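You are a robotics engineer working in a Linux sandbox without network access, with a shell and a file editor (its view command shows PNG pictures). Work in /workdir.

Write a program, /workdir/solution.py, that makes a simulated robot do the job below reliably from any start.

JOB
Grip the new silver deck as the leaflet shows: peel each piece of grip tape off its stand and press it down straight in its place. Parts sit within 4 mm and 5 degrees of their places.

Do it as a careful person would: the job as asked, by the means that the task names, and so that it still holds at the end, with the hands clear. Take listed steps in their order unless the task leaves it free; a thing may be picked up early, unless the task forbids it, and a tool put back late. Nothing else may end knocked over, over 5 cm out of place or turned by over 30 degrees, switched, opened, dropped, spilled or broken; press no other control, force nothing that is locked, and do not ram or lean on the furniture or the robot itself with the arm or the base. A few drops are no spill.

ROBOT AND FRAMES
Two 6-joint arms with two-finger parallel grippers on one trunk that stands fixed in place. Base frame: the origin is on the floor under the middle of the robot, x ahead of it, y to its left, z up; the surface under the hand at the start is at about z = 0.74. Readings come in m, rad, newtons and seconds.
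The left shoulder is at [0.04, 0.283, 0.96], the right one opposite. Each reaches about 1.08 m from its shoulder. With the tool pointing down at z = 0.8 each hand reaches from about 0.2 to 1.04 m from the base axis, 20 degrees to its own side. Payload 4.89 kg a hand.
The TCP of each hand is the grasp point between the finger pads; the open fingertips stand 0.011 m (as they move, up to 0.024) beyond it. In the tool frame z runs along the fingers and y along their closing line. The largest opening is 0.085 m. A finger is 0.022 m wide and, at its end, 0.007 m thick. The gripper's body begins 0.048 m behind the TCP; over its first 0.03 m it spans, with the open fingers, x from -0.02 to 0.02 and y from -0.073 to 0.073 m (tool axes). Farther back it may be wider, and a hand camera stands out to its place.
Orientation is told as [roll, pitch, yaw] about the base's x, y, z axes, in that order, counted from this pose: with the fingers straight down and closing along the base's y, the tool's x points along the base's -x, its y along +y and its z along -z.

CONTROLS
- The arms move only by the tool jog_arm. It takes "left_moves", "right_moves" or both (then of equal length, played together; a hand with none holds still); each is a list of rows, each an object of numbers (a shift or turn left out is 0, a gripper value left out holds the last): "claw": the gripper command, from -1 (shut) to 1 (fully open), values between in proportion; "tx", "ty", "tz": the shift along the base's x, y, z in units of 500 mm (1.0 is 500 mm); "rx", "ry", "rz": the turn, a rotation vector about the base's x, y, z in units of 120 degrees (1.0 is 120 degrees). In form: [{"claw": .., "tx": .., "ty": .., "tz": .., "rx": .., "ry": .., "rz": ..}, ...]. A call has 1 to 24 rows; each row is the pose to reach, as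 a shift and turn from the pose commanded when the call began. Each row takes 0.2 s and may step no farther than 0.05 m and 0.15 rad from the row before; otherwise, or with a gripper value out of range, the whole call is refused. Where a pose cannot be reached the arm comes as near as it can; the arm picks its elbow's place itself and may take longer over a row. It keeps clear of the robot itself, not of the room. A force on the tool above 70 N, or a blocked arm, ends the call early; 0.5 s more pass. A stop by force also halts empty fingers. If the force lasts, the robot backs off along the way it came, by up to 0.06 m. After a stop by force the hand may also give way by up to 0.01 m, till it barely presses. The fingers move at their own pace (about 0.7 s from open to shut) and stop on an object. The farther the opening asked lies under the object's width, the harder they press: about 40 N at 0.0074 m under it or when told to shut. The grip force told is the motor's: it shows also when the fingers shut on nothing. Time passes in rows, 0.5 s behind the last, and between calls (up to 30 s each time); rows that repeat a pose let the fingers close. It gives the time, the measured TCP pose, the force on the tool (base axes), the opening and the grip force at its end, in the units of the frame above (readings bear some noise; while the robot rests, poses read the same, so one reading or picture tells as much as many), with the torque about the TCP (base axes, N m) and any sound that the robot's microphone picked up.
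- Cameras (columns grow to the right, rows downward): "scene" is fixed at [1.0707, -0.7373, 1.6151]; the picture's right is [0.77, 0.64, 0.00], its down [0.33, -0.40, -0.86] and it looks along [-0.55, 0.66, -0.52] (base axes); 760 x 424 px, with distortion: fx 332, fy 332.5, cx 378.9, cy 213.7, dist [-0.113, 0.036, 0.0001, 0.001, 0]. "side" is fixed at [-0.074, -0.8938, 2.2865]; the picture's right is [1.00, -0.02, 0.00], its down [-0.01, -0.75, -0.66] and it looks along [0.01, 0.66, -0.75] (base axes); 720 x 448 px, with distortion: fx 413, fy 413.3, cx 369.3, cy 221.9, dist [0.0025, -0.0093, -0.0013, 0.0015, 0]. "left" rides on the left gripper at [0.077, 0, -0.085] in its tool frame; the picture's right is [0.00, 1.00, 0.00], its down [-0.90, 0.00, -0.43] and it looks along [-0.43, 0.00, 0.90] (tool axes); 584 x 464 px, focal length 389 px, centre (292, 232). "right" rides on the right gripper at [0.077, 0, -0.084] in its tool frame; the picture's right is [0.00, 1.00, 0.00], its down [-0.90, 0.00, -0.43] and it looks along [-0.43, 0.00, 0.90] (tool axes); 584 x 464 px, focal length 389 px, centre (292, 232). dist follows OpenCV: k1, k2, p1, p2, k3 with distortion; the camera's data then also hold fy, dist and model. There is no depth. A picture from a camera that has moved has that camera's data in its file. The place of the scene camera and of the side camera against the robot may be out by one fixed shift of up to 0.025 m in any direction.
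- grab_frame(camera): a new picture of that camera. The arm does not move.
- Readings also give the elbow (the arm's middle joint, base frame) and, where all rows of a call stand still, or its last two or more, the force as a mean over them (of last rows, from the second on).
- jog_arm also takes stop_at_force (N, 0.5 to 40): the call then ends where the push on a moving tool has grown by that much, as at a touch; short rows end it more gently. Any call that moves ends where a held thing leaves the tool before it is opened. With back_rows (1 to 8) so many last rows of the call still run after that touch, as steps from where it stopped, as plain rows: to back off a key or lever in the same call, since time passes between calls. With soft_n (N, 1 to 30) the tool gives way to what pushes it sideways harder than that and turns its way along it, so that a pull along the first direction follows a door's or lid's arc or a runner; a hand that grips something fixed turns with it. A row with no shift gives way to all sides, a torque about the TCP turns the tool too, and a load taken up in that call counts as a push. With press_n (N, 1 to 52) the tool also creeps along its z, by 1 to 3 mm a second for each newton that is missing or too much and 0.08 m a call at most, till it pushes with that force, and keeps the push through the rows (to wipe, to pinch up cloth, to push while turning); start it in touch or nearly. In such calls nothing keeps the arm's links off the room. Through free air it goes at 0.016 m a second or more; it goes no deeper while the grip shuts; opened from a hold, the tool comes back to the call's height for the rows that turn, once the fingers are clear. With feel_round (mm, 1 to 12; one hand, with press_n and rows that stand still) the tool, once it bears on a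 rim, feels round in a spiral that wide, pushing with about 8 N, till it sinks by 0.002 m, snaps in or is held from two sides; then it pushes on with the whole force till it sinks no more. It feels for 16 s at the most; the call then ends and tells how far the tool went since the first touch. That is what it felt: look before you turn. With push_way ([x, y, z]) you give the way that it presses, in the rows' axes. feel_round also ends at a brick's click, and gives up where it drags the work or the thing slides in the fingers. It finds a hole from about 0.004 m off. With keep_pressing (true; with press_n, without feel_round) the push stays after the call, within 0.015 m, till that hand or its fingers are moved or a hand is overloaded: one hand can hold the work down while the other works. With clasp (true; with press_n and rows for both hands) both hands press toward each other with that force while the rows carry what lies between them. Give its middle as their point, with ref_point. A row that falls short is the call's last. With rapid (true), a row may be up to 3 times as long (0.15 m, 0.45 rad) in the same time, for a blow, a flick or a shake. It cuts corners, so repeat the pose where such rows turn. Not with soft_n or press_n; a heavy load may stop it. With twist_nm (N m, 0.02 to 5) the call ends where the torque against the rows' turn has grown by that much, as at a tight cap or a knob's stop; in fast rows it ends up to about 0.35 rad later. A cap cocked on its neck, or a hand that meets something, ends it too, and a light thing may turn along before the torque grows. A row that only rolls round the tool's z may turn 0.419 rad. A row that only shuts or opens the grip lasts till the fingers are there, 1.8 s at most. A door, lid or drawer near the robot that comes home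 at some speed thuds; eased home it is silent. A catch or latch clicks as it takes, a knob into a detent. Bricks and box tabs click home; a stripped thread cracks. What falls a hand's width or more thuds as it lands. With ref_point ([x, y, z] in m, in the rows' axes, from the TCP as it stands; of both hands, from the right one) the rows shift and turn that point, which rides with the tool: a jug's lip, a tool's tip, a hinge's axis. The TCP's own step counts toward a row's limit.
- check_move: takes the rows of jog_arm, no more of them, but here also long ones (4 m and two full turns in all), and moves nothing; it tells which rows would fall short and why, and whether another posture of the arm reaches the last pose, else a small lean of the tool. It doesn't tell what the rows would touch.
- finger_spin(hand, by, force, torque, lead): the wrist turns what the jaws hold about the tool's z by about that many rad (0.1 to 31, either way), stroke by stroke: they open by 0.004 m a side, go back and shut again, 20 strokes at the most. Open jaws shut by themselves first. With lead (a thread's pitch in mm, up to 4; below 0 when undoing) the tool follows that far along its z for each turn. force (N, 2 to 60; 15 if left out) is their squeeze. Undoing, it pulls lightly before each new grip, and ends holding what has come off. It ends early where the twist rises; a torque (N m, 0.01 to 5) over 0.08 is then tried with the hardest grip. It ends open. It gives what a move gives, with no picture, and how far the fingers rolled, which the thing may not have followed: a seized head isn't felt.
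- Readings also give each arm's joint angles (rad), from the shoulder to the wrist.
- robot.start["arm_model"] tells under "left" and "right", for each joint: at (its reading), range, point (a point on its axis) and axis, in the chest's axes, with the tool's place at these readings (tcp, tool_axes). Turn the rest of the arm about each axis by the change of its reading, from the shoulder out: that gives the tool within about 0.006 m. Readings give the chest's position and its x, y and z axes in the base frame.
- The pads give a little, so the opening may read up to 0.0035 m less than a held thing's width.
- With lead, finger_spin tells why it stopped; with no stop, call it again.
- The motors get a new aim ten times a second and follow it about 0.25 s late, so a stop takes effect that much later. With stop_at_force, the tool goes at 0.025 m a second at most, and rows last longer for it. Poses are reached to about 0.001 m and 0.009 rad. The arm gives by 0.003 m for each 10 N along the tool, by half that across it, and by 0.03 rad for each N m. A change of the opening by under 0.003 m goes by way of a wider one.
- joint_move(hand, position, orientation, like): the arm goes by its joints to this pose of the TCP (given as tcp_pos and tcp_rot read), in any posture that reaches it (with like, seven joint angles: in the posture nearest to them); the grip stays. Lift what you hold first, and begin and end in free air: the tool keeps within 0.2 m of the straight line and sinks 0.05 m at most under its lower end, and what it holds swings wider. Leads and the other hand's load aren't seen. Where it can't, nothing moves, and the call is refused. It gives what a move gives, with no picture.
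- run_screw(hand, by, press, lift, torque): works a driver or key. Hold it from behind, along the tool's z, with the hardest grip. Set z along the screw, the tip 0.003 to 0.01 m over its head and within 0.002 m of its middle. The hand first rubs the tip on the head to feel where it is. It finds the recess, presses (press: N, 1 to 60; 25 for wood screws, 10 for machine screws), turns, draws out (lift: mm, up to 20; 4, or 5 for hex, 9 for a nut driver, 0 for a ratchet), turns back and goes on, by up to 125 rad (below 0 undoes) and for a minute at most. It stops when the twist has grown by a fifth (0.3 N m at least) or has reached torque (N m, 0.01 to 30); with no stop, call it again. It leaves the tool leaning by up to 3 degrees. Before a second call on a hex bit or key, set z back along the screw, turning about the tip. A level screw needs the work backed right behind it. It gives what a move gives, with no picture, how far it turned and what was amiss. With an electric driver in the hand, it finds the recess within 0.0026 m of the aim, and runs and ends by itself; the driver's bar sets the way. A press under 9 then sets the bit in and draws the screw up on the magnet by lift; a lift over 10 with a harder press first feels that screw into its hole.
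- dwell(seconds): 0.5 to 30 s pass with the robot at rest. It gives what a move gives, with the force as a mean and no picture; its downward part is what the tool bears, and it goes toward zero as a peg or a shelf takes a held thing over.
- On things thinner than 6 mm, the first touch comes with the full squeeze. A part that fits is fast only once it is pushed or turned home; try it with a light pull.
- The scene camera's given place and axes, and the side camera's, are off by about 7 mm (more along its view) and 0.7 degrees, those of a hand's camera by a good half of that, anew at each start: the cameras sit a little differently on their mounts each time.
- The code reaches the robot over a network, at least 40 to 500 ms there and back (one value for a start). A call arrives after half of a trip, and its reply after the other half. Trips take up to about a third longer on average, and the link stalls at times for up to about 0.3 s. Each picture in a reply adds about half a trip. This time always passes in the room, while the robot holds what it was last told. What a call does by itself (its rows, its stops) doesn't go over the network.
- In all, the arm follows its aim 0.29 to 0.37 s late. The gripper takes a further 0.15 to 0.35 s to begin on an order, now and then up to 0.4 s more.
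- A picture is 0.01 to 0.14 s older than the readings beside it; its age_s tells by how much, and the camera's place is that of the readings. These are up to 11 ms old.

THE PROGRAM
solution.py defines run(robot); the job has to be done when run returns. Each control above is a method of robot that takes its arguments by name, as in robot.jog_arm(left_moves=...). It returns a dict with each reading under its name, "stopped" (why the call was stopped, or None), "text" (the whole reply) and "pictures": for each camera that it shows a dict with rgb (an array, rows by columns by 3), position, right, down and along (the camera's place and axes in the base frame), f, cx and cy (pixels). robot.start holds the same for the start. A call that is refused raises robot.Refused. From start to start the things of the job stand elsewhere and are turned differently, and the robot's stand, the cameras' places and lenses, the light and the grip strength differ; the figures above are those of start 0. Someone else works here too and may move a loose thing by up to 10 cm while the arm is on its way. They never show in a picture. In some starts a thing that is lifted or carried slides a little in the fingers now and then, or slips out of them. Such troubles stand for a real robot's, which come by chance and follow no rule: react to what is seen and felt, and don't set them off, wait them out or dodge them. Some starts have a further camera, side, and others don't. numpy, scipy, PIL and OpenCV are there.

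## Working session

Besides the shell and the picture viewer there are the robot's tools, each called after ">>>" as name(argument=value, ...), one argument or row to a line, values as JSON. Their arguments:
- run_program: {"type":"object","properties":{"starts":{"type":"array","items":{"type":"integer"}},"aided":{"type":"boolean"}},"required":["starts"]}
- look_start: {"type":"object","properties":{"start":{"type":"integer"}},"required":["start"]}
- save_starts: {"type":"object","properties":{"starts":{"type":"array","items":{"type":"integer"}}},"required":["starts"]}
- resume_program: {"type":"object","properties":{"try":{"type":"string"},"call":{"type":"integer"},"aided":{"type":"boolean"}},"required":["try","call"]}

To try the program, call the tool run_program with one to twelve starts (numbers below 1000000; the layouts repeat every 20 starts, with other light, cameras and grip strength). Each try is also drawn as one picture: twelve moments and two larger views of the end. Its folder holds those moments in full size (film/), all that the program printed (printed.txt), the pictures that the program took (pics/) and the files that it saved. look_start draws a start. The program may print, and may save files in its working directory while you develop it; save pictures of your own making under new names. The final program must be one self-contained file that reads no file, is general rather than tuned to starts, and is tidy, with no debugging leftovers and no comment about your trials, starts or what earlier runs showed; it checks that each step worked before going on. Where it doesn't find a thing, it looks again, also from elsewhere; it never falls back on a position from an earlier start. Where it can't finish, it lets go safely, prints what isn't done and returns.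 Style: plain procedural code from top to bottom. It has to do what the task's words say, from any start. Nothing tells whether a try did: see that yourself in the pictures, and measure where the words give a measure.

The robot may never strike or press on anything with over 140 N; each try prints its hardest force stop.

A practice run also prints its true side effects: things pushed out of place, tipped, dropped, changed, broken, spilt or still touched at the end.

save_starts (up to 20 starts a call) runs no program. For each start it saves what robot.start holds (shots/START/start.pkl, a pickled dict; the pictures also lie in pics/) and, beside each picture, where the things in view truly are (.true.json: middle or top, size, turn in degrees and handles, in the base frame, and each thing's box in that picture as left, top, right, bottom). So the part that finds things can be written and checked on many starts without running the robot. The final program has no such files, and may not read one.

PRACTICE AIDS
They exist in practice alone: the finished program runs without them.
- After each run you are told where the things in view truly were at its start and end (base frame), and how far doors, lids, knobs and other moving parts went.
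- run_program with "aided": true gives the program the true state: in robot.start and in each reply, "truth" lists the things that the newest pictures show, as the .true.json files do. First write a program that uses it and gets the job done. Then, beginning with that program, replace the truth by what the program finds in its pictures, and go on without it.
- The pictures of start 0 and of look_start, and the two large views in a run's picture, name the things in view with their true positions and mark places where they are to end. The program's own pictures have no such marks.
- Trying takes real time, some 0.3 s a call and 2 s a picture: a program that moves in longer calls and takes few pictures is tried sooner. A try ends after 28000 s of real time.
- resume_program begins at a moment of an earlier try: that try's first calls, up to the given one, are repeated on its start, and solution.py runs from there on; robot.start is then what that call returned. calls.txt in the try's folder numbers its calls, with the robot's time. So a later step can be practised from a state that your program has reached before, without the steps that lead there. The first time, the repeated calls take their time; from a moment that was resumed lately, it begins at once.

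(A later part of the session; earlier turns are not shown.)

```bash
cd /workdir && cat src/e_job.py; cat build.sh
```

```text
# ---------------------------------------------------------------- handling a piece

def waypoint(job, shape, pose, along, height, slope, pace):
    """A waypoint over a piece at this pose: mm along it from its tab, mm over the deck's top, degrees of slope."""
    hold = HOLDS[shape]
    xy = hold["tab"] + along * turned(np.radians(hold["heading"]))[:, 0]
    axes = tool_axes(np.degrees(pose[2]) + hold["heading"], slope, hold["skew"], hold["side"])
    return spot(pose, xy, job["level"] + height * MM), axes, pace


def lay_path(job, shape, pose, height=0):
    """The waypoints that roll a hanging piece down at this pose."""
    return [waypoint(job, shape, pose, along, height + over, slope, SLOW) for along, over, slope in HOLDS[shape]["lay"]]


def holding(job, hand):
    """Whether the shut fingers have tape between them."""
    return 0.35 * MM < job["reply"][hand + "_grip_width"] < 3 * MM


def error_of(goal, pose):
    """How many mm and degrees a pose is off."""
    error = within(goal, pose)
    return np.linalg.norm(error[:2]) / MM, abs(np.degrees(error[2]))


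def choose_hand(job, piece, goal):
    """The hand that has to stretch less for this piece."""
    shape = piece["shape"]
    poses = [waypoint(job, shape, piece["pose"], 12, STAND_HEIGHT, 25, SLOW)] + lay_path(job, shape, goal)
    return min(HANDS, key=lambda hand: max(stretch(hand, tip, axes) for tip, axes, _ in poses))


def peel(job, hand, piece):
    """Pinch a piece's free end and peel it off its stand. Tells whether it now hangs from the fingers."""
    def at(along, height, slope, pace):
        return waypoint(job, piece["shape"], piece["pose"], along, STAND_HEIGHT + height, slope, pace)

    above = at(-35, 100, 40, FAST)
    if not move(job, hand, [rise(job, hand, job["level"] + 0.08), above, above], opening=0.03):
        return False
    view = look(job, hand)
    pose = locate(job, view, piece, 12 * MM, 4)
    print("  pick", hand, None if pose is None else within(piece["pose"], pose) * U, job["reply"]["clock"])  # DBG
    if pose is None or colour_of(job, view, {**piece, "pose": pose}) != piece["colour"]:
        return False
    piece["pose"] = pose

    tip, axes, _ = at(12, 2.5, 25, SLOW)
    behind = (tip - 0.03 * axes[:, 2], axes, STEADY)
    if move(job, hand, [behind]) and move(job, hand, [(tip, axes, SLOW)], stop_at_force=8):
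        set_fingers(job, hand, 0.0)
        print("  shut", job["reply"][hand + "_grip_width"], job["reply"][hand + "_force"])  # DBG
        if holding(job, hand):
            move(job, hand, [at(14, 14, 35, SLOW), at(19, 32, 45, SLOW), at(27, 55, 50, SLOW), at(35, 110, 50, STEADY)])
            print("  peeled", job["reply"][hand + "_grip_width"], job["reply"][hand + "_force"])  # DBG
            return holding(job, hand)
        set_fingers(job, hand, 0.03)
    move(job, hand, [behind, above])
    return False


def carry(job, hand, piece, place):
    """Carry a piece along the row of stands and then over its place. Tells whether the deck is still there."""
    shape, deck = piece["shape"], job["deck"]
    in_row = chain(deck["pose"], np.array([within(deck["pose"], piece["pose"])[0], place[1], 0]))
    along, _, slope = HOLDS[shape]["lay"][0]
    over = waypoint(job, shape, chain(deck["pose"], place), along, 125, slope, CARRY)
    move(job, hand, [waypoint(job, shape, in_row, 35, STAND_HEIGHT + 110, 50, CARRY), over, over])
    view = look(job, hand)
    seen = {**deck, "pose": refine(job, view, deck)}
    shift, turn = error_of(chain(deck["pose"], place), chain(seen["pose"], place))
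    print("  hover", within(chain(deck["pose"], place), chain(seen["pose"], place)) * U, round(agreement(job, view, seen), 2), job["reply"][hand + "_grip_width"])  # DBG
    return agreement(job, view, seen) > 0.55 and shift < 2 and turn < 1


def lay(job, hand, shape, goal):
    """Roll the piece down, measure the part that lies flat, and lift it and lay it anew until it is in place."""
    model = {**piece_model(shape, on_stand=False), "pose": goal}
    hold = HOLDS[shape]
    flat = part_of(model, from_tab(shape, model["points"]) > hold["length"] - hold["flat"])
    aim = goal
    for attempt in range(6):
        path = lay_path(job, shape, aim)
        move(job, hand, [(*path[0][:2], STEADY)] + [path[0]] * 2 + path[1:])
        pose = locate(job, look(job, hand), flat, 16 * MM, 14)
        print("  lay", None if pose is None else within(goal, pose) * U, job["reply"][hand + "_grip_width"], job["reply"][hand + "_force"])  # DBG
        if pose is not None:
            shift, turn = error_of(goal, pose)
            if shift < 1.5 + 0.3 * attempt and turn < 2 + 0.3 * attempt:
                return
            aim = chain(goal, within(pose, aim))
        if not holding(job, hand) or attempt == 5:
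            return
        move(job, hand, path[-2::-1])


def let_go(job, hand, shape):
    """Open the fingers a little, draw them back from under the tab, and rise."""
    arm = job["arms"][hand]
    back = -np.append(turned(job["deck"]["pose"][2] + np.radians(HOLDS[shape]["heading"]))[:, 0], 0)
    set_fingers(job, hand, 0.008)
    clear = arm["tip"] + 0.025 * back
    move(job, hand, [(clear, arm["axes"], 4 * MM)] + [(clear + 0.07 * UP, arm["axes"], STEADY)] * 2)


def press_spots(shape):
    """Spots (mm) that cover a piece, in rows from its far end to its tab."""
    hold = HOLDS[shape]
    frame = turned(np.radians(hold["heading"]))
    outline = (np.array(OUTLINES[shape]) @ frame).astype(np.float32)
    half = hold["length"] / 2 - 6
    spots = []
    for row, along in enumerate(np.linspace(half, -half, int(np.ceil(half / 6)) + 1)):
        inside = [across for across in range(-30, 31) if cv2.pointPolygonTest(outline, (along, across), False) >= 0]
        count = int(np.ceil((inside[-1] - inside[0]) / hold["pitch"]))
        middles = np.linspace(inside[0], inside[-1], 2 * count + 1)[1::2]
        spots += [frame @ [along, across] for across in middles[::(-1) ** row]]
    return spots


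def press(job, hand, shape, pose):
    """Press a laid piece down all over with the shut fingertips. Tells whether each round of presses bore on it."""
    spots = [spot(pose, xy, job["level"] + MM) for xy in press_spots(shape)]
    for slope in (90, 80, 70, 62, 55):
        axes = tool_axes(np.degrees(job["deck"]["pose"][2]), slope)
        if max(stretch(hand, point, axes) for point in spots) < 0.96:
            break
    if slope < 90:  # a leaning hand touches with the edge of its lower finger
        spots = [point + 7 * MM * axes[:, 1] for point in spots]
    hover = 6 * MM * UP
    move(job, hand, [(spots[0] + 0.04 * UP, axes, FAST), (spots[0] + hover, axes, STEADY)], opening=0.0)

    depth, last, firm = 4 * MM, spots[0], True
    for batch in [spots[:1]] + [spots[k:k + 4] for k in range(0, len(spots), 4)]:
        for _ in range(3):
            path = []
            for point in batch:
                down = (point - depth * UP, axes, (depth + 6.1 * MM) / 2)
                path += [(last + hover, axes, FAST), (point + hover, axes, FAST), down, down, down]
                last = point
            move(job, hand, path)
            force = job["reply"][hand + "_force"][2]
            print("  press", slope, round(depth * 1000, 1), job["reply"][hand + "_force"])  # DBG
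            depth = float(np.clip(depth + (PRESS_FORCE - force) * 0.3 * MM, 3 * MM, 14 * MM))
            if force > 0.7 * PRESS_FORCE:
                break
        else:
            firm = False
    move(job, hand, [(last + hover, axes, STEADY)] + [(last + 0.08 * UP, axes, FAST)] * 2)
    return firm


def fetch(job, colour, shape, place):
    """Get such a piece off its stand, looking afresh when that fails. Gives the hand and the piece."""
    for _ in range(4):
        goal = chain(job["deck"]["pose"], place)
        fitting = [piece for piece in job["pieces"] if (piece["colour"], piece["shape"]) == (colour, shape)]
        if fitting:
            piece = min(fitting, key=lambda piece: np.linalg.norm((piece["pose"] - goal)[:2]))
            hand = choose_hand(job, piece, goal)
            park(job, HANDS[hand == "left"])
            if peel(job, hand, piece):
                job["pieces"] = [other for other in job["pieces"] if other is not piece]
                return hand, piece
        survey(job)
    raise Trouble(f"the {colour} {shape} could not be taken from its stand")


def do_step(job, colour, shape, place_mm):
    """One step of the leaflet. Gives the piece as it lies, with its pose within the deck."""
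    deck, place = job["deck"], np.append(place_mm, 0) * MM
    hand, piece = fetch(job, colour, shape, place)
    if not carry(job, hand, piece, place):
        survey(job)
        park(job, HANDS[hand == "left"])
        carry(job, hand, piece, place)
    goal = chain(deck["pose"], place)
    lay(job, hand, shape, goal)
    let_go(job, hand, shape)
    laid = {**piece_model(shape, on_stand=False), "pose": goal}
    pose = locate(job, look(job, hand), laid, 20 * MM, 14)
    print("  released", None if pose is None else within(goal, pose) * U)  # DBG
    if pose is None:
        raise Trouble(f"the {colour} {shape} is not in its place")
    if not press(job, hand, shape, pose):
        raise Trouble(f"the {colour} {shape} could not be pressed down")
    pose = locate(job, look(job, hand), {**laid, "pose": pose}, 6 * MM, 2)
    print("  pressed", None if pose is None else within(goal, pose) * U, job["reply"]["clock"])  # DBG
    if pose is None:
        raise Trouble(f"the {colour} {shape} is not in its place")
    on_deck = within(deck["pose"], pose)
    deck["points"] = np.vstack([deck["points"], in_room(laid["points"], on_deck, 0)])
    deck["normals"] = np.vstack([deck["normals"], laid["normals"] @ turned(on_deck[2]).T])
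    return error_of(goal, pose)


U = np.array([1000, 1000, 57.3])  # DBG
np.set_printoptions(precision=2, suppress=True, linewidth=200)  # DBG
def run(robot):
    job = {
        "robot": robot,
        "reply": robot.start,
        "arms": {hand: dict(zip(("tip", "axes"), read_pose(robot.start, hand))) for hand in HANDS},
        "mounts": {hand: np.zeros(6) for hand in HANDS},
        "level": FIRST_LEVEL,
        "deck": deck_model(),
        "pieces": [],
    }
    steps = list(STEPS)
    try:
        survey(job)
        while steps:
            shift, turn = do_step(job, *steps[0])
            colour, shape, _ = steps.pop(0)
            print(f"The {colour} {shape} is pressed down {shift:.1f} mm and {turn:.1f} degrees from its place.")
    except (Trouble, robot.Refused) as trouble:
        print(f"Stopped: {trouble}. Not done:", ", ".join(f"{colour} {shape}" for colour, shape, _ in steps))
    for hand in HANDS:
        park(job, hand)
cat src/a_head.py src/b_arms.py src/c_eyes.py src/d_survey.py src/e_job.py > solution.py
if [ "$1" = final ]; then sed -i '/# DBG$/d' solution.py; fi
python3 -m py_compile solution.py
```

```bash
cd /workdir && for s in 2 4 5; do echo "=== $s"; grep -v "^  press " runs/016_start$s/printed.txt | cut -c1-200; done
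```

```text
=== 2
SHARES [1.   0.88 0.95 0.87 0.93 0.84 0.99 0.96] level 779.619706848462 deck [801.17 191.76   0.06] mounts [[0.44, -2.49, 0.99, 0.22, -0.24, 0.22], [0.18, -2.63, -4.87, -0.18, 0.34, -0.57]] 9
STOP left None [-3.07  1.87  3.52] [0.1, -0.4, -0.2] r_force: 0.2
right_joint angles: [-0.478, -0.143, 0.0, 1.852, 1.707, 1.571, -0.476]
right_elbow: [0.0107, -0.3836, 1.3797]
left joints allow a turn about the tool's z of: [2.443, -3.665]
chest position: [-0.0001, -0.0002, 0.9599]
chest axes: [[1.0, 0.0, 0.0001], [0.0, 1.0, 0.0], [-0.0001, 0.0, 1.0]]
STOP left None [ 0.5  -4.18 -5.72] [0.2, 0.5, 0.2] r_force: 0.0
right_joint angles: [-0.478, -0.143, 0.0, 1.852, 1.709, 1.571, -0.476]
right_elbow: [0.0107, -0.3836, 1.3797]
left joints allow a turn about the tool's z of: [3.142, -2.793]
chest position: [-0.0001, -0.0002, 0.9599]
chest axes: [[1.0, -0.0001, 0.0], [0.0001, 1.0, 0.0], [0.0, 0.0, 1.0]]
STOP left None [3.05 4.75 3.07] [0.8, -0.4, -0.2] right_joint angles: [-0.478, -0.141, 0.0, 1.85, 1.709, 1.571, -0.476]
right_elbow: [0.0107, -0.3836, 1.3797]
left joints allow a turn about the tool's z of: [2.618, -3.316]
chest position: [-0.0002, -0.0002, 0.9599]
chest axes: [[1.0, 0.0001, 0.0001], [-0.0001, 1.0, 0.0001], [-0.0001, -0.0001, 1.0]]
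SHARES [1.   0.86 1.   0.88 0.92 0.84 1.   0.96] level 779.9166686166071 deck [800.7 191.9   0.1] mounts [[0.28, -2.01, 1.15, 0.31, -0.22, 0.19], [0.23, -2.03, -5.79, -0.14, 0.31, -0.62]] 9
STOP right None [ 1.73 -3.67 -1.72] [0.0, 0.5, 0.1] orce: 0.0
right_joint angles: [-0.487, -0.136, 0.0, 1.852, 1.714, 1.574, -0.492]
right_elbow: [0.012, -0.3878, 1.3803]
right joints allow a turn about the tool's z of: [3.491, -2.443]
chest position: [0.0, -0.0003, 0.9599]
chest axes: [[1.0, 0.0, -0.0001], [0.0, 1.0, 0.0001], [0.0001, -0.0001, 1.0]]
  pick left [ 0.18  0.05 -0.59] 137.9
  shut 0.0009 [-0.1, 0.1, 0.0]
  peeled 0.0009 [-0.1, 0.3, 0.5]
  hover [-0.06 -0.1   0.03] 0.75 0.0009
  lay [ 4.86 -3.76 -6.39] 0.0009 [-1.8, 0.1, 1.2]
  lay [-4.89 -2.04  5.86] 0.0009 [0.0, 0.1, -1.0]
  lay [0.95 1.29 0.14] 0.0009 [0.4, -0.8, -0.4]
  released [0.93 1.5  1.13]
STOP left None [0.21 1.25 4.58] [0.2, -0.7, -0.3] ger_force: 0.1
right_joint angles: [-0.485, -0.136, 0.0, 1.852, 1.716, 1.578, -0.489]
right_elbow: [0.012, -0.3878, 1.3803]
left joints allow a turn about the tool's z of: [1.396, -4.538]
chest position: [0.0001, -0.0001, 0.9601]
chest axes: [[1.0, 0.0, -0.0001], [0.0, 1.0, 0.0], [0.0001, 0.0, 1.0]]
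  pressed [1.36 0.99 1.63] 208.9
The black near strip is pressed down 1.7 mm and 1.6 degrees from its place.
STOP left None [-0.47  0.12 -5.54] [-0.1, 0.0, -0.6] finger_force: 0.1
right_joint angles: [-0.485, -0.136, 0.0, 1.852, 1.716, 1.578, -0.489]
right_elbow: [0.012, -0.3878, 1.3803]
left joints allow a turn about the tool's z of: [2.618, -3.316]
chest position: [0.0, -0.0001, 0.9601]
chest axes: [[1.0, 0.0001, 0.0], [-0.0001, 1.0, 0.0], [0.0, 0.0, 1.0]]
STOP right None [-0.3   3.71  2.58] [0.4, -0.9, 0.2] force: 0.0
right_joint angles: [-0.297, 0.079, 0.0, 1.944, 2.149, 1.004, -0.19]
right_elbow: [0.0939, -0.4257, 1.3859]
right joints allow a turn about the tool's z of: [3.142, -2.793]
chest position: [0.0, -0.0001, 0.9601]
chest axes: [[1.0, -0.0001, 0.0], [0.0001, 1.0, -0.0001], [0.0, 0.0001, 1.0]]
SHARES [1.   0.89 1.   0.9  0.92 0.86 1.   0.96] level 779.8955131708353 deck [800.79 192.25   0.11] mounts [[0.19, -2.05, 0.95, 0.3, -0.2, 0.21], [0.01, -2.17, -5.39, -0.14, 0.38, -0.62]] 8
  pick left [ 0.14 -0.2  -0.43] 277.0
  shut 0.0009 [-0.7, 0.1, 0.7]
  peeled 0.0009 [0.8, -0.1, 0.1]
  hover [-0.03  0.25 -0.04] 0.75 0.0009
  lay [-1.04 -4.13  0.15] 0.0009 [-2.0, 0.6, -0.1]
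  lay [ 3.95 -0.86 -1.37] 0.0009 [3.0, 0.0, -0.6]
  lay [-2.39 -0.35  1.76] 0.0009 [-0.4, 0.2, -0.7]
  lay [ 0.27 -1.51  0.73] 0.0009 [-0.8, 0.8, -0.3]
  released [-0.14  0.18 -0.57]
  pressed [ 0.62 -0.22 -0.65] 359.4
The black far strip is pressed down 0.7 mm and 0.6 degrees from its place.
STOP left None [ 4.48  3.23 -0.79] [0.0, -0.2, -0.3] t_finger_force: 0.0
right_joint angles: [-0.489, -0.147, 0.0, 1.861, 1.71, 1.569, -0.489]
right_elbow: [0.007, -0.384, 1.3781]
left joints allow a turn about the tool's z of: [2.094, -3.84]
chest position: [-0.0, -0.0001, 0.9601]
chest axes: [[1.0, 0.0, 0.0], [0.0, 1.0, -0.0001], [0.0, 0.0001, 1.0]]
STOP left None [-3.3  -4.31 -1.3 ] [-0.1, 0.3, -0.2] er_force: 0.0
right_joint angles: [-0.489, -0.147, 0.0, 1.861, 1.71, 1.569, -0.489]
right_elbow: [0.007, -0.384, 1.3781]
left joints allow a turn about the tool's z of: [2.618, -3.491]
chest position: [0.0001, 0.0, 0.9601]
chest axes: [[1.0, 0.0001, -0.0001], [-0.0001, 1.0, 0.0], [0.0001, 0.0, 1.0]]
STOP left None [2.65 4.15 0.  ] [-0.1, 0.7, 0.1]  0.1
right_joint angles: [-0.489, -0.147, 0.0, 1.861, 1.71, 1.569, -0.489]
right_elbow: [0.007, -0.384, 1.3781]
left joints allow a turn about the tool's z of: [3.142, -2.967]
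chest position: [-0.0, -0.0001, 0.9601]
chest axes: [[1.0, -0.0001, 0.0001], [0.0001, 1.0, -0.0001], [-0.0001, 0.0001, 1.0]]
STOP left None [-2.48 -3.41  2.53] [-0.1, -0.5, 1.2]  0.1
right_joint angles: [-0.489, -0.147, 0.0, 1.861, 1.71, 1.569, -0.489]
right_elbow: [0.007, -0.384, 1.3781]
left joints allow a turn about the tool's z of: [2.618, -3.316]
chest position: [-0.0, -0.0001, 0.9601]
chest axes: [[1.0, 0.0001, 0.0001], [-0.0001, 1.0, 0.0001], [-0.0001, -0.0001, 1.0]]
SHARES [1.   0.88 1.   0.86 0.95 0.84 1.   0.96] level 779.8577774585133 deck [800.88 192.4    0.08] mounts [[0.23, -2.27, 1.03, 0.26, -0.2, 0.28], [0.11, -2.42, -5.73, -0.16, 0.35, -0.59]] 7
STOP left None [ 1.04  2.9  -3.86] [-0.1, 0.1, 0.2] finger_force: 0.0
right_joint angles: [-0.48, -0.143, 0.0, 1.85, 1.707, 1.576, -0.483]
right_elbow: [0.0078, -0.3865, 1.3841]
left joints allow a turn about the tool's z of: [2.269, -3.665]
chest position: [-0.0, -0.0001, 0.9601]
chest axes: [[1.0, -0.0001, 0.0], [0.0001, 1.0, 0.0], [0.0, 0.0, 1.0]]
STOP left None [-2.78 -2.3   4.94] [-0.4, -1.2, 0.0] 
right_finger_force: 0.0
right_joint angles: [-0.48, -0.143, 0.0, 1.85, 1.707, 1.574, -0.483]
right_elbow: [0.0078, -0.3865, 1.3841]
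left joints allow a turn about the tool's z of: [2.443, -3.491]
chest position: [-0.0, -0.0001, 0.9601]
chest axes: [[1.0, 0.0, 0.0], [0.0, 1.0, 0.0], [0.0, 0.0, 1.0]]
STOP left None [ 3.25 -0.78 -5.16] [-0.1, -0.1, -0.2] force: 0.1
right_joint angles: [-0.48, -0.143, 0.0, 1.85, 1.707, 1.576, -0.483]
right_elbow: [0.0078, -0.3865, 1.3841]
left joints allow a turn about the tool's z of: [3.142, -2.793]
chest position: [-0.0, -0.0001, 0.9601]
chest axes: [[1.0, -0.0001, 0.0], [0.0001, 1.0, -0.0001], [0.0, 0.0001, 1.0]]
STOP left None [-2.31 -1.07  7.16] [0.2, -0.1, 0.9] 0.0
right_joint angles: [-0.48, -0.143, 0.0, 1.85, 1.707, 1.576, -0.482]
right_elbow: [0.0078, -0.3865, 1.3841]
left joints allow a turn about the tool's z of: [2.618, -3.316]
chest position: [-0.0, -0.0002, 0.9601]
chest axes: [[1.0, 0.0001, 0.0001], [-0.0001, 1.0, 0.0001], [-0.0001, -0.0001, 1.0]]
STOP left None [ 1.12  2.87 -2.96] [-0.5, 0.3, -0.5] finger_force: 0.1
right_joint angles: [-0.48, -0.143, 0.0, 1.85, 1.707, 1.576, -0.482]
right_elbow: [0.0078, -0.3865, 1.3841]
left joints allow a turn about the tool's z of: [1.571, -4.363]
chest position: [-0.0, -0.0001, 0.9601]
chest axes: [[1.0, 0.0001, 0.0], [-0.0001, 1.0, 0.0], [0.0, 0.0, 1.0]]
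SHARES [1.   0.87 1.   0.85 0.94 0.85 1.   0.96] level 780.0270091745289 deck [800.6  192.37   0.14] mounts [[0.06, -1.56, 0.69, 0.36, -0.18, 0.22], [-0.11, -2.19, -5.56, -0.16, 0.38, -0.63]] 7
STOP right None [ 1.5  -0.85 -4.93] [-0.2, 0.5, 0.0] : 0.1
right_joint angles: [-0.483, -0.138, 0.0, 1.861, 1.721, 1.571, -0.487]
right_elbow: [0.0095, -0.3865, 1.3801]
right joints allow a turn about the tool's z of: [3.491, -2.443]
chest position: [0.0001, -0.0002, 0.9601]
chest axes: [[1.0, 0.0, -0.0001], [0.0, 1.0, 0.0001], [0.0001, -0.0001, 1.0]]
  pick left [-0.63  0.68  0.02] 494.0
  shut 0.0011 [0.8, -0.1, -0.2]
  peeled 0.0011 [-0.2, 0.6, 1.5]
  hover [-0.13 -0.63  0.18] 0.98 0.0011
  lay [ 0.55 -1.25  1.12] 0.0011 [0.2, 2.0, 0.5]
  released [-0.18 -0.33  0.11]
  pressed [ 0.54 -0.55  0.18] 565.5
The blue heel piece is pressed down 0.8 mm and 0.2 degrees from its place.
  pick left [0.04 0.01 0.1 ] 569.2
  shut 0.0009 [2.2, -0.3, 2.0]
  peeled 0.0009 [1.3, -0.4, -0.3]
  hover [-0.28 -0.14  0.15] 0.97 0.0009
  lay [ 2.07 -0.44  1.14] 0.0009 [2.9, 0.4, -0.7]
  lay [-0.93 -0.18 -0.35] 0.0009 [1.2, 0.5, 0.2]
  released [-1.43  0.12 -0.88]
  pressed [-0.61  0.04 -0.96] 642.7
The black chevron is pressed down 0.6 mm and 1.0 degrees from its place.
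STOP right None [-0.95 -1.19  3.78] [0.9, 0.0, -0.6] finger_force: 0.0
right_joint angles: [-0.054, 0.162, 0.0, 2.625, 3.656, 1.531, 1.534]
right_elbow: [0.1301, -0.4169, 1.3784]
right joints allow a turn about the tool's z of: [1.396, -4.538]
chest position: [0.0001, 0.0001, 0.96]
chest axes: [[1.0, 0.0001, 0.0], [-0.0001, 1.0, 0.0], [0.0, 0.0, 1.0]]
STOP left None [-1.99 -0.75 -3.48] [0.5, 0.5, -0.1] ce: 0.1
right_joint angles: [-0.476, -0.145, 0.0, 1.857, 1.714, 1.571, -0.478]
right_elbow: [0.0077, -0.3842, 1.383]
left joints allow a turn about the tool's z of: [2.618, -3.316]
chest position: [-0.0, -0.0, 0.96]
chest axes: [[1.0, 0.0001, 0.0001], [-0.0001, 1.0, 0.0002], [-0.0001, -0.0002, 1.0]]
STOP left None [0.79 0.47 4.54] [0.8, -0.6, -0.1] inger_force: 0.0
right_joint angles: [-0.478, -0.147, 0.0, 1.857, 1.712, 1.571, -0.478]
right_elbow: [0.0072, -0.3873, 1.3766]
left joints allow a turn about the tool's z of: [1.745, -4.363]
chest position: [0.0001, 0.0001, 0.96]
chest axes: [[1.0, 0.0001, 0.0], [-0.0001, 1.0, 0.0], [0.0, 0.0, 1.0]]
SHARES [0.99 0.9  0.97 0.88 0.94 0.89 0.98 0.93] level 779.4903118020121 deck [800.67 192.26   0.17] mounts [[0.16, -1.02, 1.22, 0.43, -0.22, 0.24], [-0.66, -2.3, -4.4, -0.11, 0.44, -0.58]] 5
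  pick right [-0.23 -0.26  0.23] 713.8
  shut 0.0009 [-0.9, -0.6, -0.2]
  peeled 0.0009 [-0.4, 0.4, 1.0]
  hover [ 0.54 -0.94  0.31] 0.92 0.0009
  lay [ 2.16 -1.26  0.37] 0.0009 [-0.4, -0.7, 0.6]
  lay [ 0.13 -0.05 -0.03] 0.0009 [0.2, 0.0, -0.4]
  released [ 0.06  0.37 -0.25]
  pressed [ 0.49  0.53 -0.21] 789.5
The blue chevron is pressed down 0.7 mm and 0.2 degrees from its place.
  pick left [0.12 0.22 0.37] 802.0
  shut 0.0008 [-1.2, 0.2, 0.7]
  peeled 0.0008 [0.1, 0.3, 0.1]
  hover [-0.01  0.2   0.19] 1.0 0.0008
  lay [ 4.54 -1.66  1.06] 0.0008 [2.8, -2.1, -0.1]
  lay [-1.4   1.18 -0.48] 0.0008 [-1.6, -0.6, 0.9]
  lay [ 0.85  1.25 -0.82] 0.0008 [-1.0, -0.5, 0.2]
  released [-1.62  1.7  -0.97]
  pressed [-1.19  1.41 -1.05] 887.6
The red chevron is pressed down 1.9 mm and 1.0 degrees from its place.
STOP left None [-1.95 -3.15 -3.29] [0.1, -1.1, 0.5] nger_force: 21.9
right_joint angles: [-0.48, -0.145, 0.0, 1.854, 1.71, 1.571, -0.485]
right_elbow: [0.0097, -0.3872, 1.381]
left joints allow a turn about the tool's z of: [2.443, -3.491]
chest position: [0.0001, -0.0001, 0.9602]
chest axes: [[1.0, 0.0001, 0.0], [-0.0001, 1.0, 0.0], [0.0, 0.0, 1.0]]
  pick right [-0.25  0.01  0.19] 897.7
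  shut 0.001 [0.5, -0.3, 0.1]
  peeled 0.001 [0.2, 0.6, -0.2]
  hover [ 0.4  -0.21  0.23] 1.0 0.001
  lay [5.35 1.08 0.6 ] 0.001 [-0.1, -1.1, 0.4]
  lay [-1.56 -1.17 -0.93] 0.001 [1.0, 0.8, -0.1]
  lay [-1.11  1.21  0.27] 0.001 [-2.4, -1.7, 0.0]
  released [-0.74  1.19 -0.13]
  pressed [-1.07  1.42 -0.24] 985.9
The blue chevron is pressed down 1.8 mm and 0.2 degrees from its place.
  pick right [ 0.57 -0.1   0.16] 990.5
  shut 0.0012 [0.1, -1.1, -0.6]
  peeled 0.0012 [-0.3, 0.5, -0.1]
  hover [ 0.83 -0.18  0.22] 1.0 0.0012
  lay [-1.93  0.15  0.36] 0.0012 [-0.6, 3.2, -0.2]
  lay [ 1.33  0.33 -0.81] 0.0012 [-0.1, 2.3, 0.4]
  released [ 1.43  0.05 -0.59]
  pressed [ 0.76  0.04 -0.79] 1069.0
The black chevron is pressed down 0.8 mm and 0.8 degrees from its place.
  pick right [ 0.9  -0.31  0.27] 1072.8
  shut 0.0007 [-0.1, -0.3, 0.4]
  peeled 0.0007 [-0.4, 0.6, -0.4]
  hover [ 0.82 -0.08  0.14] 1.0 0.0007
  lay [ 2.44  0.73 -0.92] 0.0007 [-1.5, -1.0, -0.1]
  lay [ 1.83 -0.2   0.44] 0.0007 [-0.1, 0.1, 0.1]
  lay [-2.16  0.86  0.35] 0.0007 [-2.7, -2.6, 0.1]
  lay [ 0.8   0.2  -0.02] 0.0007 [-1.9, -0.9, -0.9]
  released [ 0.56  0.13 -0.3 ]
  pressed [ 0.83  0.01 -0.36] 1181.3
The blue toe piece is pressed down 0.8 mm and 0.4 degrees from its place.
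=== 4
SHARES [1.   0.92 0.97 0.89 0.93 0.85 1.   0.84] level 779.6079952441921 deck [800.48 142.1   -0.18] mounts [[3.0, 2.87, -0.72, 0.12, 0.32, -0.19], [-0.41, -5.37, 4.54, 0.12, -0.19, -0.14]] 9
  pick left [ 0.49 -0.27 -0.69] 72.6
  shut 0.0009 [-0.2, 0.1, 0.2]
  peeled 0.0009 [-0.1, 0.0, 0.4]
  hover [1.02 0.48 0.1 ] 0.82 0.0009
  lay [ 1.44 -3.63 -1.21] 0.0009 [0.3, 0.6, -0.3]
  lay [ 0.32 -0.14 -0.11] 0.0009 [0.6, 0.3, -0.9]
  released [ 1.06  0.69 -2.37]
  pressed [-1.35  0.12  2.4 ] 136.7
The black near strip is pressed down 1.4 mm and 2.4 degrees from its place.
  pick left [ 1.04 -0.54 -0.29] 141.7
  shut 0.0008 [0.0, -0.9, 0.4]
  peeled 0.0008 [-0.2, -0.9, 0.8]
  hover [0.92 1.05 0.09] 0.7 0.0008
  lay [ 3.16 -2.8  -3.1 ] 0.0008 [-0.3, -0.4, -0.6]
  lay [-2.69  0.44  1.46] 0.0008 [-0.5, -0.3, -0.6]
  lay [ 1.07 -1.26  1.84] 0.0008 [0.5, -0.3, 0.9]
  released [-1.61  1.03 -1.05]
  pressed [-2.06  0.22 -1.87] 214.8
The black far strip is pressed down 2.1 mm and 1.9 degrees from its place.
  pick left [0.87 0.31 0.06] 219.6
  shut 0.0009 [1.3, -0.3, -1.2]
  peeled 0.0009 [0.1, 0.0, -0.7]
STOP left None [ 2.49  1.73 -2.79] [0.3, 0.1, -1.4] ght_finger_force: 0.1
right_joint angles: [-0.482, -0.147, 0.0, 1.862, 1.716, 1.571, -0.48]
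right_elbow: [0.0071, -0.3849, 1.3807]
left joints allow a turn about the tool's z of: [1.571, -4.363]
chest position: [-0.0001, 0.0001, 0.9602]
chest axes: [[1.0, 0.0, 0.0], [0.0, 1.0, 0.0], [0.0, 0.0, 1.0]]
  hover [0.5  0.73 0.06] 1.0 0.0009
STOP left None [-3.41 -0.99  2.47] [0.4, 0.5, 0.1] ger_force: 0.1
right_joint angles: [-0.482, -0.147, 0.0, 1.862, 1.716, 1.571, -0.48]
right_elbow: [0.0071, -0.3849, 1.3807]
left joints allow a turn about the tool's z of: [1.571, -4.363]
chest position: [-0.0001, 0.0002, 0.9602]
chest axes: [[1.0, 0.0, 0.0], [0.0, 1.0, -0.0001], [0.0, 0.0001, 1.0]]
  lay [-0.28 -1.97  0.89] 0.0009 [0.4, 0.5, 0.1]
  lay [ 4.4   0.44 -0.88] 0.0009 [0.3, 0.3, 1.2]
  lay [-1.56  0.92 -0.96] 0.0009 [-1.1, -2.2, -0.5]
  released [-1.72  1.26 -1.18]
  pressed [-1.33  0.74 -1.28] 312.0
The blue heel piece is pressed down 1.5 mm and 1.3 degrees from its place.
  pick left [ 0.48 -0.16  0.16] 315.6
  shut 0.0008 [1.5, 0.2, 0.5]
  peeled 0.0008 [-0.2, -0.3, 0.3]
  hover [0.06 0.23 0.25] 1.0 0.0008
  lay [ 1.24  1.51 -0.06] 0.0008 [-0.1, 4.9, 0.1]
  lay [-1.32 -3.12  0.18] 0.0008 [0.6, -0.7, -1.0]
  lay [0.25 1.8  0.2 ] 0.0008 [-1.3, 1.4, -0.4]
  released [-0.11  1.4   0.19]
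STOP left None [ 0.89 -4.58  2.19] [0.6, 0.3, -0.1] inger_force: 0.1
right_joint angles: [-0.482, -0.147, 0.0, 1.862, 1.716, 1.571, -0.48]
right_elbow: [0.0071, -0.3849, 1.3807]
left joints allow a turn about the tool's z of: [1.745, -4.189]
chest position: [0.0001, -0.0001, 0.96]
chest axes: [[1.0, 0.0, -0.0001], [0.0, 1.0, 0.0], [0.0001, 0.0, 1.0]]
  pressed [0.49 1.11 0.02] 401.4
The black chevron is pressed down 1.2 mm and 0.0 degrees from its place.
STOP left None [-1.93  4.83 -0.11] [1.0, -0.2, -0.6] ger_force: 0.1
right_joint angles: [-0.482, -0.147, 0.0, 1.862, 1.716, 1.571, -0.482]
right_elbow: [0.0071, -0.3849, 1.3807]
left joints allow a turn about the tool's z of: [2.443, -3.491]
chest position: [-0.0, 0.0, 0.96]
chest axes: [[1.0, 0.0001, 0.0], [-0.0001, 1.0, -0.0001], [0.0, 0.0001, 1.0]]
  pick right [ 1.49 -0.54  0.33] 411.1
  shut 0.0008 [0.1, -0.4, 0.6]
  peeled 0.0008 [-0.1, 0.2, -0.2]
  hover [0.05 0.78 0.11] 0.92 0.0008
  lay [-1.    0.12 -0.35] 0.0008 [-0.3, 0.0, 0.5]
  released [-1.37 -0.29  0.07]
  pressed [-0.78 -0.44  0.08] 473.9
The blue chevron is pressed down 0.9 mm and 0.1 degrees from its place.
  pick right [ 0.94 -0.76  0.31] 477.5
  shut 0.0006 [1.7, 0.4, 0.9]
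  peeled 0.0006 [0.2, -0.6, 0.4]
  hover [0.58 1.2  0.06] 1.0 0.0006
  lay [-0.85  1.69 -0.63] 0.0006 [-1.7, 0.7, 0.4]
  lay [ 0.17 -1.58  0.8 ] 0.0006 [0.8, -1.0, -0.2]
  released [ 0.2  -1.13  0.14]
  pressed [ 0.26 -1.26  0.13] 548.0
The red chevron is pressed down 1.3 mm and 0.1 degrees from its place.
  pick right [2.   0.08 0.35] 552.7
  shut 0.0007 [0.3, 0.2, 0.3]
  peeled 0.0007 [0.1, -0.2, 0.0]
  hover [ 0.95  1.22 -0.05] 0.83 0.0007
  lay [ 0.43  0.46 -0.38] 0.0007 [-1.4, -0.5, 0.7]
  released [-0.14  0.24  0.18]
  pressed [-0.15  0.12  0.02] 615.6
The blue chevron is pressed down 0.2 mm and 0.0 degrees from its place.
  pick right [ 1.13 -0.5   0.41] 619.3
  shut 0.0007 [1.3, -0.5, 0.0]
  peeled 0.0007 [0.1, 0.2, 0.6]
  hover [1.15 1.13 0.05] 0.88 0.0007
  lay [ 2.13 -0.03  0.02] 0.0007 [0.7, 0.2, -0.2]
  lay [0.58 0.2  0.03] 0.0007 [2.9, -0.9, -1.1]
  released [-0.16  0.45 -0.23]
  pressed [ 0.23  0.36 -0.27] 691.0
The black chevron is pressed down 0.4 mm and 0.3 degrees from its place.
  pick right [ 0.7  -0.68  0.13] 694.6
  shut 0.0008 [1.6, -0.2, 3.1]
  peeled 0.0008 [-0.8, 0.2, 0.4]
  hover [ 1.28  0.92 -0.07] 0.85 0.0008
  lay [-0.24  0.82  0.03] 0.0008 [-1.8, -0.8, 0.9]
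  released [-0.23  0.23  0.42]
  pressed [0.17 0.43 0.37] 763.4
The blue toe piece is pressed down 0.5 mm and 0.4 degrees from its place.
=== 5
SHARES [0.98 0.82 0.89 0.84 0.9  0.8  0.99 0.93] level 779.5252843350182 deck [800.09 242.05   0.14] mounts [[-2.02, 2.21, -1.22, -0.14, -0.03, 0.2], [-1.47, -1.73, -5.59, 0.41, -0.17, -0.01]] 9
  pick left [ 0.6   0.39 -0.27] 73.3
  shut 0.0009 [0.2, -0.4, 0.0]
  peeled 0.0009 [-0.1, -0.2, -0.3]
  hover [ 0.17 -0.62  0.09] 0.67 0.0009
  lay [-0.24 -2.32 -0.89] 0.0009 [0.0, -0.1, 0.2]
  lay [ 0.18 -1.47  1.3 ] 0.0009 [0.3, 0.1, -0.6]
  released [ 0.53 -1.61  1.48]
  pressed [ 0.3  -1.76  1.42] 133.4
The black near strip is pressed down 1.8 mm and 1.4 degrees from its place.
  pick left [ 0.6  -0.39 -0.25] 138.2
  shut 0.0007 [-0.9, 1.6, 0.3]
  peeled 0.0007 [0.0, 0.6, -0.3]
  hover [0.62 0.03 0.02] 0.7 0.0007
  lay [-0.34 -3.44  0.42] 0.0007 [-0.1, 0.1, 0.9]
  lay [-0.51  0.51  0.84] 0.0007 [0.2, -0.2, 0.3]
  released [-0.46  0.17 -0.4 ]
  pressed [ 0.45 -0.09 -0.54] 200.0
The black far strip is pressed down 0.5 mm and 0.5 degrees from its place.
  pick left [ 0.13  0.2  -0.19] 204.3
  shut 0.0008 [3.0, -0.3, 3.7]
  peeled 0.0008 [-0.7, 0.8, 0.0]
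  hover [ 0.97 -0.68  0.05] 0.75 0.0008
  lay [-0.12  0.44 -0.17] 0.0008 [-1.1, -0.9, -0.1]
  released [-0.51  0.59  0.04]
  pressed [-0.09  0.69 -0.  ] 274.0
The blue heel piece is pressed down 0.7 mm and 0.0 degrees from its place.
  pick left [1.17 0.03 0.32] 277.4
  shut 0.0007 [-0.3, 1.1, 0.3]
  peeled 0.0007 [-0.1, 0.5, 0.3]
  hover [ 0.62 -0.56  0.12] 0.87 0.0007
  lay [ 3.57  0.83 -0.67] 0.0007 [0.9, -0.9, 0.0]
  lay [-0.1   1.61  0.32] 0.0007 [-1.0, -2.0, 0.6]
  released [0.56 1.25 0.79]
  pressed [0.97 1.27 0.76] 349.1
The black chevron is pressed down 1.6 mm and 0.8 degrees from its place.
  pick left [-0.35  0.31  0.2 ] 353.4
  shut 0.0006 [-0.5, -1.0, -0.6]
  peeled 0.0006 [0.3, 0.8, 0.2]
  hover [0.58 0.25 0.24] 0.8 0.0006
  lay [ 2.61  1.66 -0.27] 0.0006 [-0.1, 0.2, 0.5]
  lay [-0.31 -0.96  0.33] 0.0006 [-0.4, -1.0, 0.3]
  released [ 0.02 -0.56 -0.  ]
  pressed [ 0.13 -0.72 -0.04] 425.1
The blue chevron is pressed down 0.7 mm and 0.0 degrees from its place.
  pick left [1.08 0.06 0.68] 428.5
  shut 0.0009 [0.7, 0.0, 0.0]
  peeled 0.0009 [0.4, -0.7, 0.7]
  hover [0.91 0.36 0.15] 0.87 0.0009
  lay [ 0.95 -1.24  0.07] 0.0009 [-0.6, 0.1, 0.0]
  lay [0.36 0.28 1.02] 0.0009 [-0.2, 2.3, -0.2]
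  released [0.88 0.87 0.12]
  pressed [1.1  0.71 0.09] 497.3
The red chevron is pressed down 1.3 mm and 0.1 degrees from its place.
  pick right [0.25 0.43 0.25] 507.0
  shut 0.0008 [1.3, 0.8, 0.1]
  peeled 0.0008 [0.5, 0.2, 0.4]
  hover [1.23 0.41 0.15] 0.85 0.0008
  lay [0.91 0.71 0.01] 0.0008 [0.8, 0.5, 0.6]
  released [ 0.68  1.15 -0.56]
  pressed [ 0.5   1.09 -0.67] 568.0
The blue chevron is pressed down 1.2 mm and 0.7 degrees from its place.
  pick right [0.79 0.16 0.27] 571.5
  shut 0.0009 [0.7, 1.2, 2.3]
  peeled 0.0009 [-0.8, -0.4, -0.1]
  hover [1.55 0.23 0.09] 0.86 0.0009
  lay [-0.84 -0.52  0.26] 0.0009 [0.3, -2.2, 0.5]
  released [-0.81 -0.54 -0.01]
  pressed [-0.6  -0.31 -0.08] 630.9
The black chevron is pressed down 0.7 mm and 0.1 degrees from its place.
  pick right [1.73 0.16 0.31] 634.6
  shut 0.0008 [-0.4, 0.3, 0.3]
  peeled 0.0008 [-0.3, 0.0, -0.8]
  hover [1.76 0.34 0.13] 0.85 0.0008
  lay [ 2.57 -0.64  0.86] 0.0008 [-0.2, 0.5, -0.4]
  lay [-1.7  -0.43 -0.45] 0.0008 [-0.1, 0.2, 0.2]
  released [-2.37  0.07 -0.63]
  pressed [-2.33  0.2  -0.91] 715.7
The blue toe piece is pressed down 2.3 mm and 0.9 degrees from its place.
```

View /workdir/start0/pics/000_scene.png

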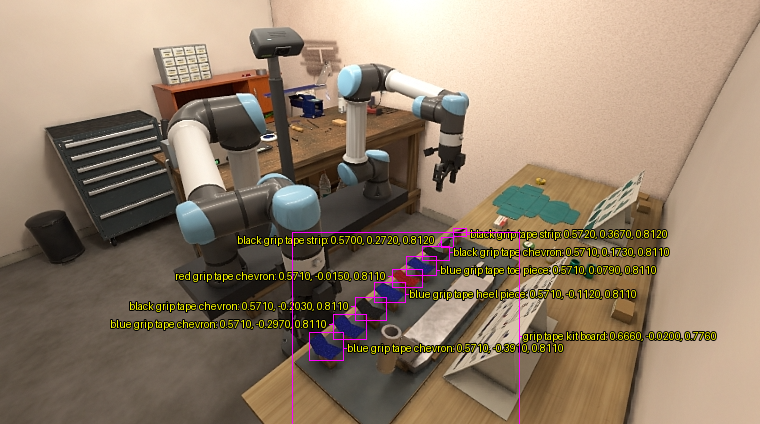

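```bash
cd /workdir && ls runs/016_start2 runs/016_start2/pics | head -30; head -30 runs/016_start2/calls.txt | cut -c1-260; cat dev/off.py; cat dev/lib.py | head -120
```

```text
runs/016_start2:
calls.txt
film
film.png
pics
printed.txt
solution.py

runs/016_start2/pics:
000_left.json
000_left.png
000_right.json
000_right.png
000_scene.json
000_scene.png
000_side.json
000_side.png
005_left.json
005_left.png
008_left.json
008_left.png
010_left.json
010_left.png
013_left.json
013_left.png
015_left.json
015_left.png
019_right.json
019_right.png
022_right.json
1 2.9 s jog_arm
2 5.8 s jog_arm
3 8.5 s jog_arm
4 8.7 s grab_frame
5 15.7 s jog_arm
6 15.9 s grab_frame
7 18.4 s jog_arm
8 18.6 s grab_frame
9 22.4 s jog_arm
10 22.6 s grab_frame
11 24.8 s jog_arm
12 25.0 s grab_frame
13 29.5 s jog_arm
14 32.6 s jog_arm
15 32.9 s grab_frame
16 35.1 s jog_arm
17 35.3 s grab_frame
18 38.7 s jog_arm
19 38.9 s grab_frame
20 40.9 s jog_arm
21 41.1 s grab_frame
22 67.9 s jog_arm
23 71.4 s jog_arm
24 74.7 s jog_arm
25 77.4 s jog_arm
26 77.6 s grab_frame
27 84.7 s jog_arm
28 84.9 s grab_frame
29 87.3 s jog_arm
30 87.6 s grab_frame
import sys,pickle,json,cv2,numpy as np
sys.path.insert(0,'/workdir')
import solution as S
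from scipy.spatial.transform import Rotation as Rot
np.set_printoptions(precision=2,suppress=True,linewidth=200)
U=np.array([1000,1000,57.296])
class Fake:
    def __init__(s,p,h): s.p=p; s.h=h
    def grab_frame(s,camera): return {'pictures':{camera:s.p}}
sn,cs=np.sin(np.radians(25.5)),np.cos(np.radians(25.5)); MR=np.array([[0,1,0],[-cs,0,-sn],[-sn,0,cs]]).T
def view_of(job,p,hand,w):
    R=Rot.from_matrix(np.stack([p['right'],p['down'],p['along']],1)).as_matrix(); T=R@MR.T; t=np.array(p['position'])-T@np.array([0.0769,0,-0.08465])
    job['reply']={hand+'_tcp_pos':t,hand+'_tcp_rot':Rot.from_matrix(T@S.TOOL_DOWN).as_euler('xyz'),hand+'_grip_width':w}
    job['robot']=Fake(p,hand); v=S.look(job,hand); v['tip']=t+0.024*T[:,2]; v['T']=T; return v
def load_png(path):
    j=json.load(open(path[:-4]+'.json')); j['rgb']=cv2.imread(path)[...,::-1]; return j
def draw(job,v,things,scale=1,label=''):
    im=np.ascontiguousarray(np.clip(255*(v['rgb'][...,::-1]/255.)**0.75*1.05,0,255).astype(np.uint8))
    im=cv2.resize(im,None,fx=scale,fy=scale,interpolation=cv2.INTER_CUBIC)
    for t in things:
        for q in S.project(v,job['mounts'][v['hand']],S.in_room(t['points'],t['pose'],job['level'])):
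            if np.abs(q).max()<2000: cv2.circle(im,tuple(np.int32(((q+0.5)*scale-0.5)*16)),12,(0,255,0),-1,cv2.LINE_AA,4)
    cv2.drawContours(im,[c*scale for c in cv2.findContours(v['free'],0,1)[0]],-1,(0,255,255),1)
    im=np.ascontiguousarray(im[::-1,::-1]); cv2.putText(im,label,(10,25),0,0.7,(0,0,255),2); return im
def sheet(ims,c=3,out='/workdir/tmp/x.png'):
    ims=list(ims)
    while len(ims)%c: ims.append(np.zeros_like(ims[0]))
    cv2.imwrite(out,np.vstack([np.hstack(ims[i:i+c]) for i in range(0,len(ims),c)]))
import numpy as np, cv2, pickle
from scipy.spatial.transform import Rotation as Rot
DOWN = np.diag([-1.0, 1.0, -1.0])
CMD = {}
LAST = {}
def init(robot):
    for h in ('left','right'):
        CMD[h] = [np.array(robot.start[h+'_tcp_pos'],float), Rot.from_euler('xyz', robot.start[h+'_tcp_rot'])]
    LAST.update(robot.start)
def move(robot, hand, pos, rpy=(0,0,0), claw=None, step=0.04, astep=0.13, hold=0, **kw):
    pos=np.array(pos,float); R=Rot.from_euler('xyz',rpy)
    while True:
        p0,R0=CMD[hand]
        d=pos-p0; rv=(R*R0.inv()).as_rotvec()
        n=max(1,int(np.ceil(max(np.linalg.norm(d)/step,np.linalg.norm(rv)/astep))))
        m=min(n,24-hold)
        rows=[]
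        for i in list(range(1,m+1))+[m]*hold:
            t=d*i/n/0.5; r=rv*i/n/np.radians(120)
            row=dict(tx=t[0],ty=t[1],tz=t[2],rx=r[0],ry=r[1],rz=r[2])
            if claw is not None: row['claw']=claw
            rows.append({k:float(v) for k,v in row.items()})
        r=robot.jog_arm(**{hand+'_moves':rows},**kw)
        LAST.update(r)
        CMD[hand]=[p0+d*m/n, Rot.from_rotvec(rv*m/n)*R0]
        if r['stopped']:
            CMD[hand]=[np.array(r[hand+'_tcp_pos'],float), Rot.from_euler('xyz', r[hand+'_tcp_rot'])]
            print('stopped',r['stopped']); return r
        if np.linalg.norm(np.array(r[hand+'_tcp_pos'])-CMD[hand][0])>0.008 and 'press_n' not in kw:
            print('SHORT',CMD[hand][0],r[hand+'_tcp_pos'],[l for l in r['text'].split('\n') if 'reach' in l or 'row' in l])
            CMD[hand]=[np.array(r[hand+'_tcp_pos'],float), Rot.from_euler('xyz', r[hand+'_tcp_rot'])]
            return r
        if m==n: return r
def show(r,hand,tag=''):
    print(tag, r['clock'], r[hand+'_tcp_pos'], r[hand+'_tcp_rot'], 'F',r[hand+'_force'],'T',r[hand+'_wrist_torque'],'w',r[hand+'_grip_width'],r[hand+'_finger_force'], r['stopped'])
def snap(robot,cam,name):
    r=robot.grab_frame(camera=cam)
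    p=r['pictures'][cam]
    cv2.imwrite(name+'.png',p['rgb'][:,:,::-1])
    pickle.dump(r,open(name+'.pkl','wb'))
    return p

def cam_to_tcp(cam, rpy):
    R=Rot.from_euler('xyz',rpy).as_matrix()@DOWN
    return np.array(cam)-R@np.array([0.077,0,-0.085])
def claw_for(w): return float(np.clip(w/0.085*2-1,-1,1))
def tr(r,name,near=None):
    L=[t for t in r.get('truth',[]) if name in t['name']]
    if near is not None: L=sorted(L,key=lambda t:np.linalg.norm(np.array(t['centre'][:2])-near))[:1]
    for t in L: print('    truth',t['name'],t['centre'],t['size'],'yaw',t['yaw'],'tilt',t['tilt'],t['foot_top_z'])
def here(hand): return CMD[hand][0].copy(), CMD[hand][1].as_euler('xyz')
def pinch_rot(alpha, side=1, yaw=0):
    a=np.radians(alpha)
    z=np.array([np.cos(a),0,-np.sin(a)]); y=side*np.array([np.sin(a),0,np.cos(a)]); x=np.cross(y,z)
    return Rot.from_euler('z',yaw)*Rot.from_matrix(np.stack([x,y,z],1)@DOWN)
def tipmove(robot,hand,tip,alpha,side=1,yaw=0,**kw):
    R=pinch_rot(alpha,side,yaw); z=R.as_matrix()@DOWN[:,2]
    return move(robot,hand,np.array(tip)-0.024*z,R.as_euler('xyz'),**kw)
def watch(robot,cam,pitch=-0.9):
    R=Rot.from_euler('z',np.pi/2)*Rot.from_euler('y',pitch)
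    rpy=R.as_euler('xyz')
    move(robot,'right',cam_to_tcp(cam,rpy),rpy)
def axes(heading,slope,skew,side):
    h=np.array([np.cos(heading),np.sin(heading),0]);g=np.radians(slope);b=np.radians(skew)
    u=h*np.cos(g)-np.array([0,0,np.sin(g)]); n=h*np.sin(g)+np.array([0,0,np.cos(g)])
    z=u*np.cos(b)+np.cross(n,u)*np.sin(b); y=side*n
    return np.stack([np.cross(y,z),y,z],1)
def tm(robot,hand,tip,A,**kw):
    return move(robot,hand,np.array(tip)-0.024*A[:,2],Rot.from_matrix(A@DOWN).as_euler('xyz'),**kw)
def span(L,h): return np.sqrt(L*L-h*h)-np.interp(h/L,[0.1,0.25,0.37,0.5,0.73,0.85],[2.2,3.8,4.3,3.6,0.9,0.2])/1000
```

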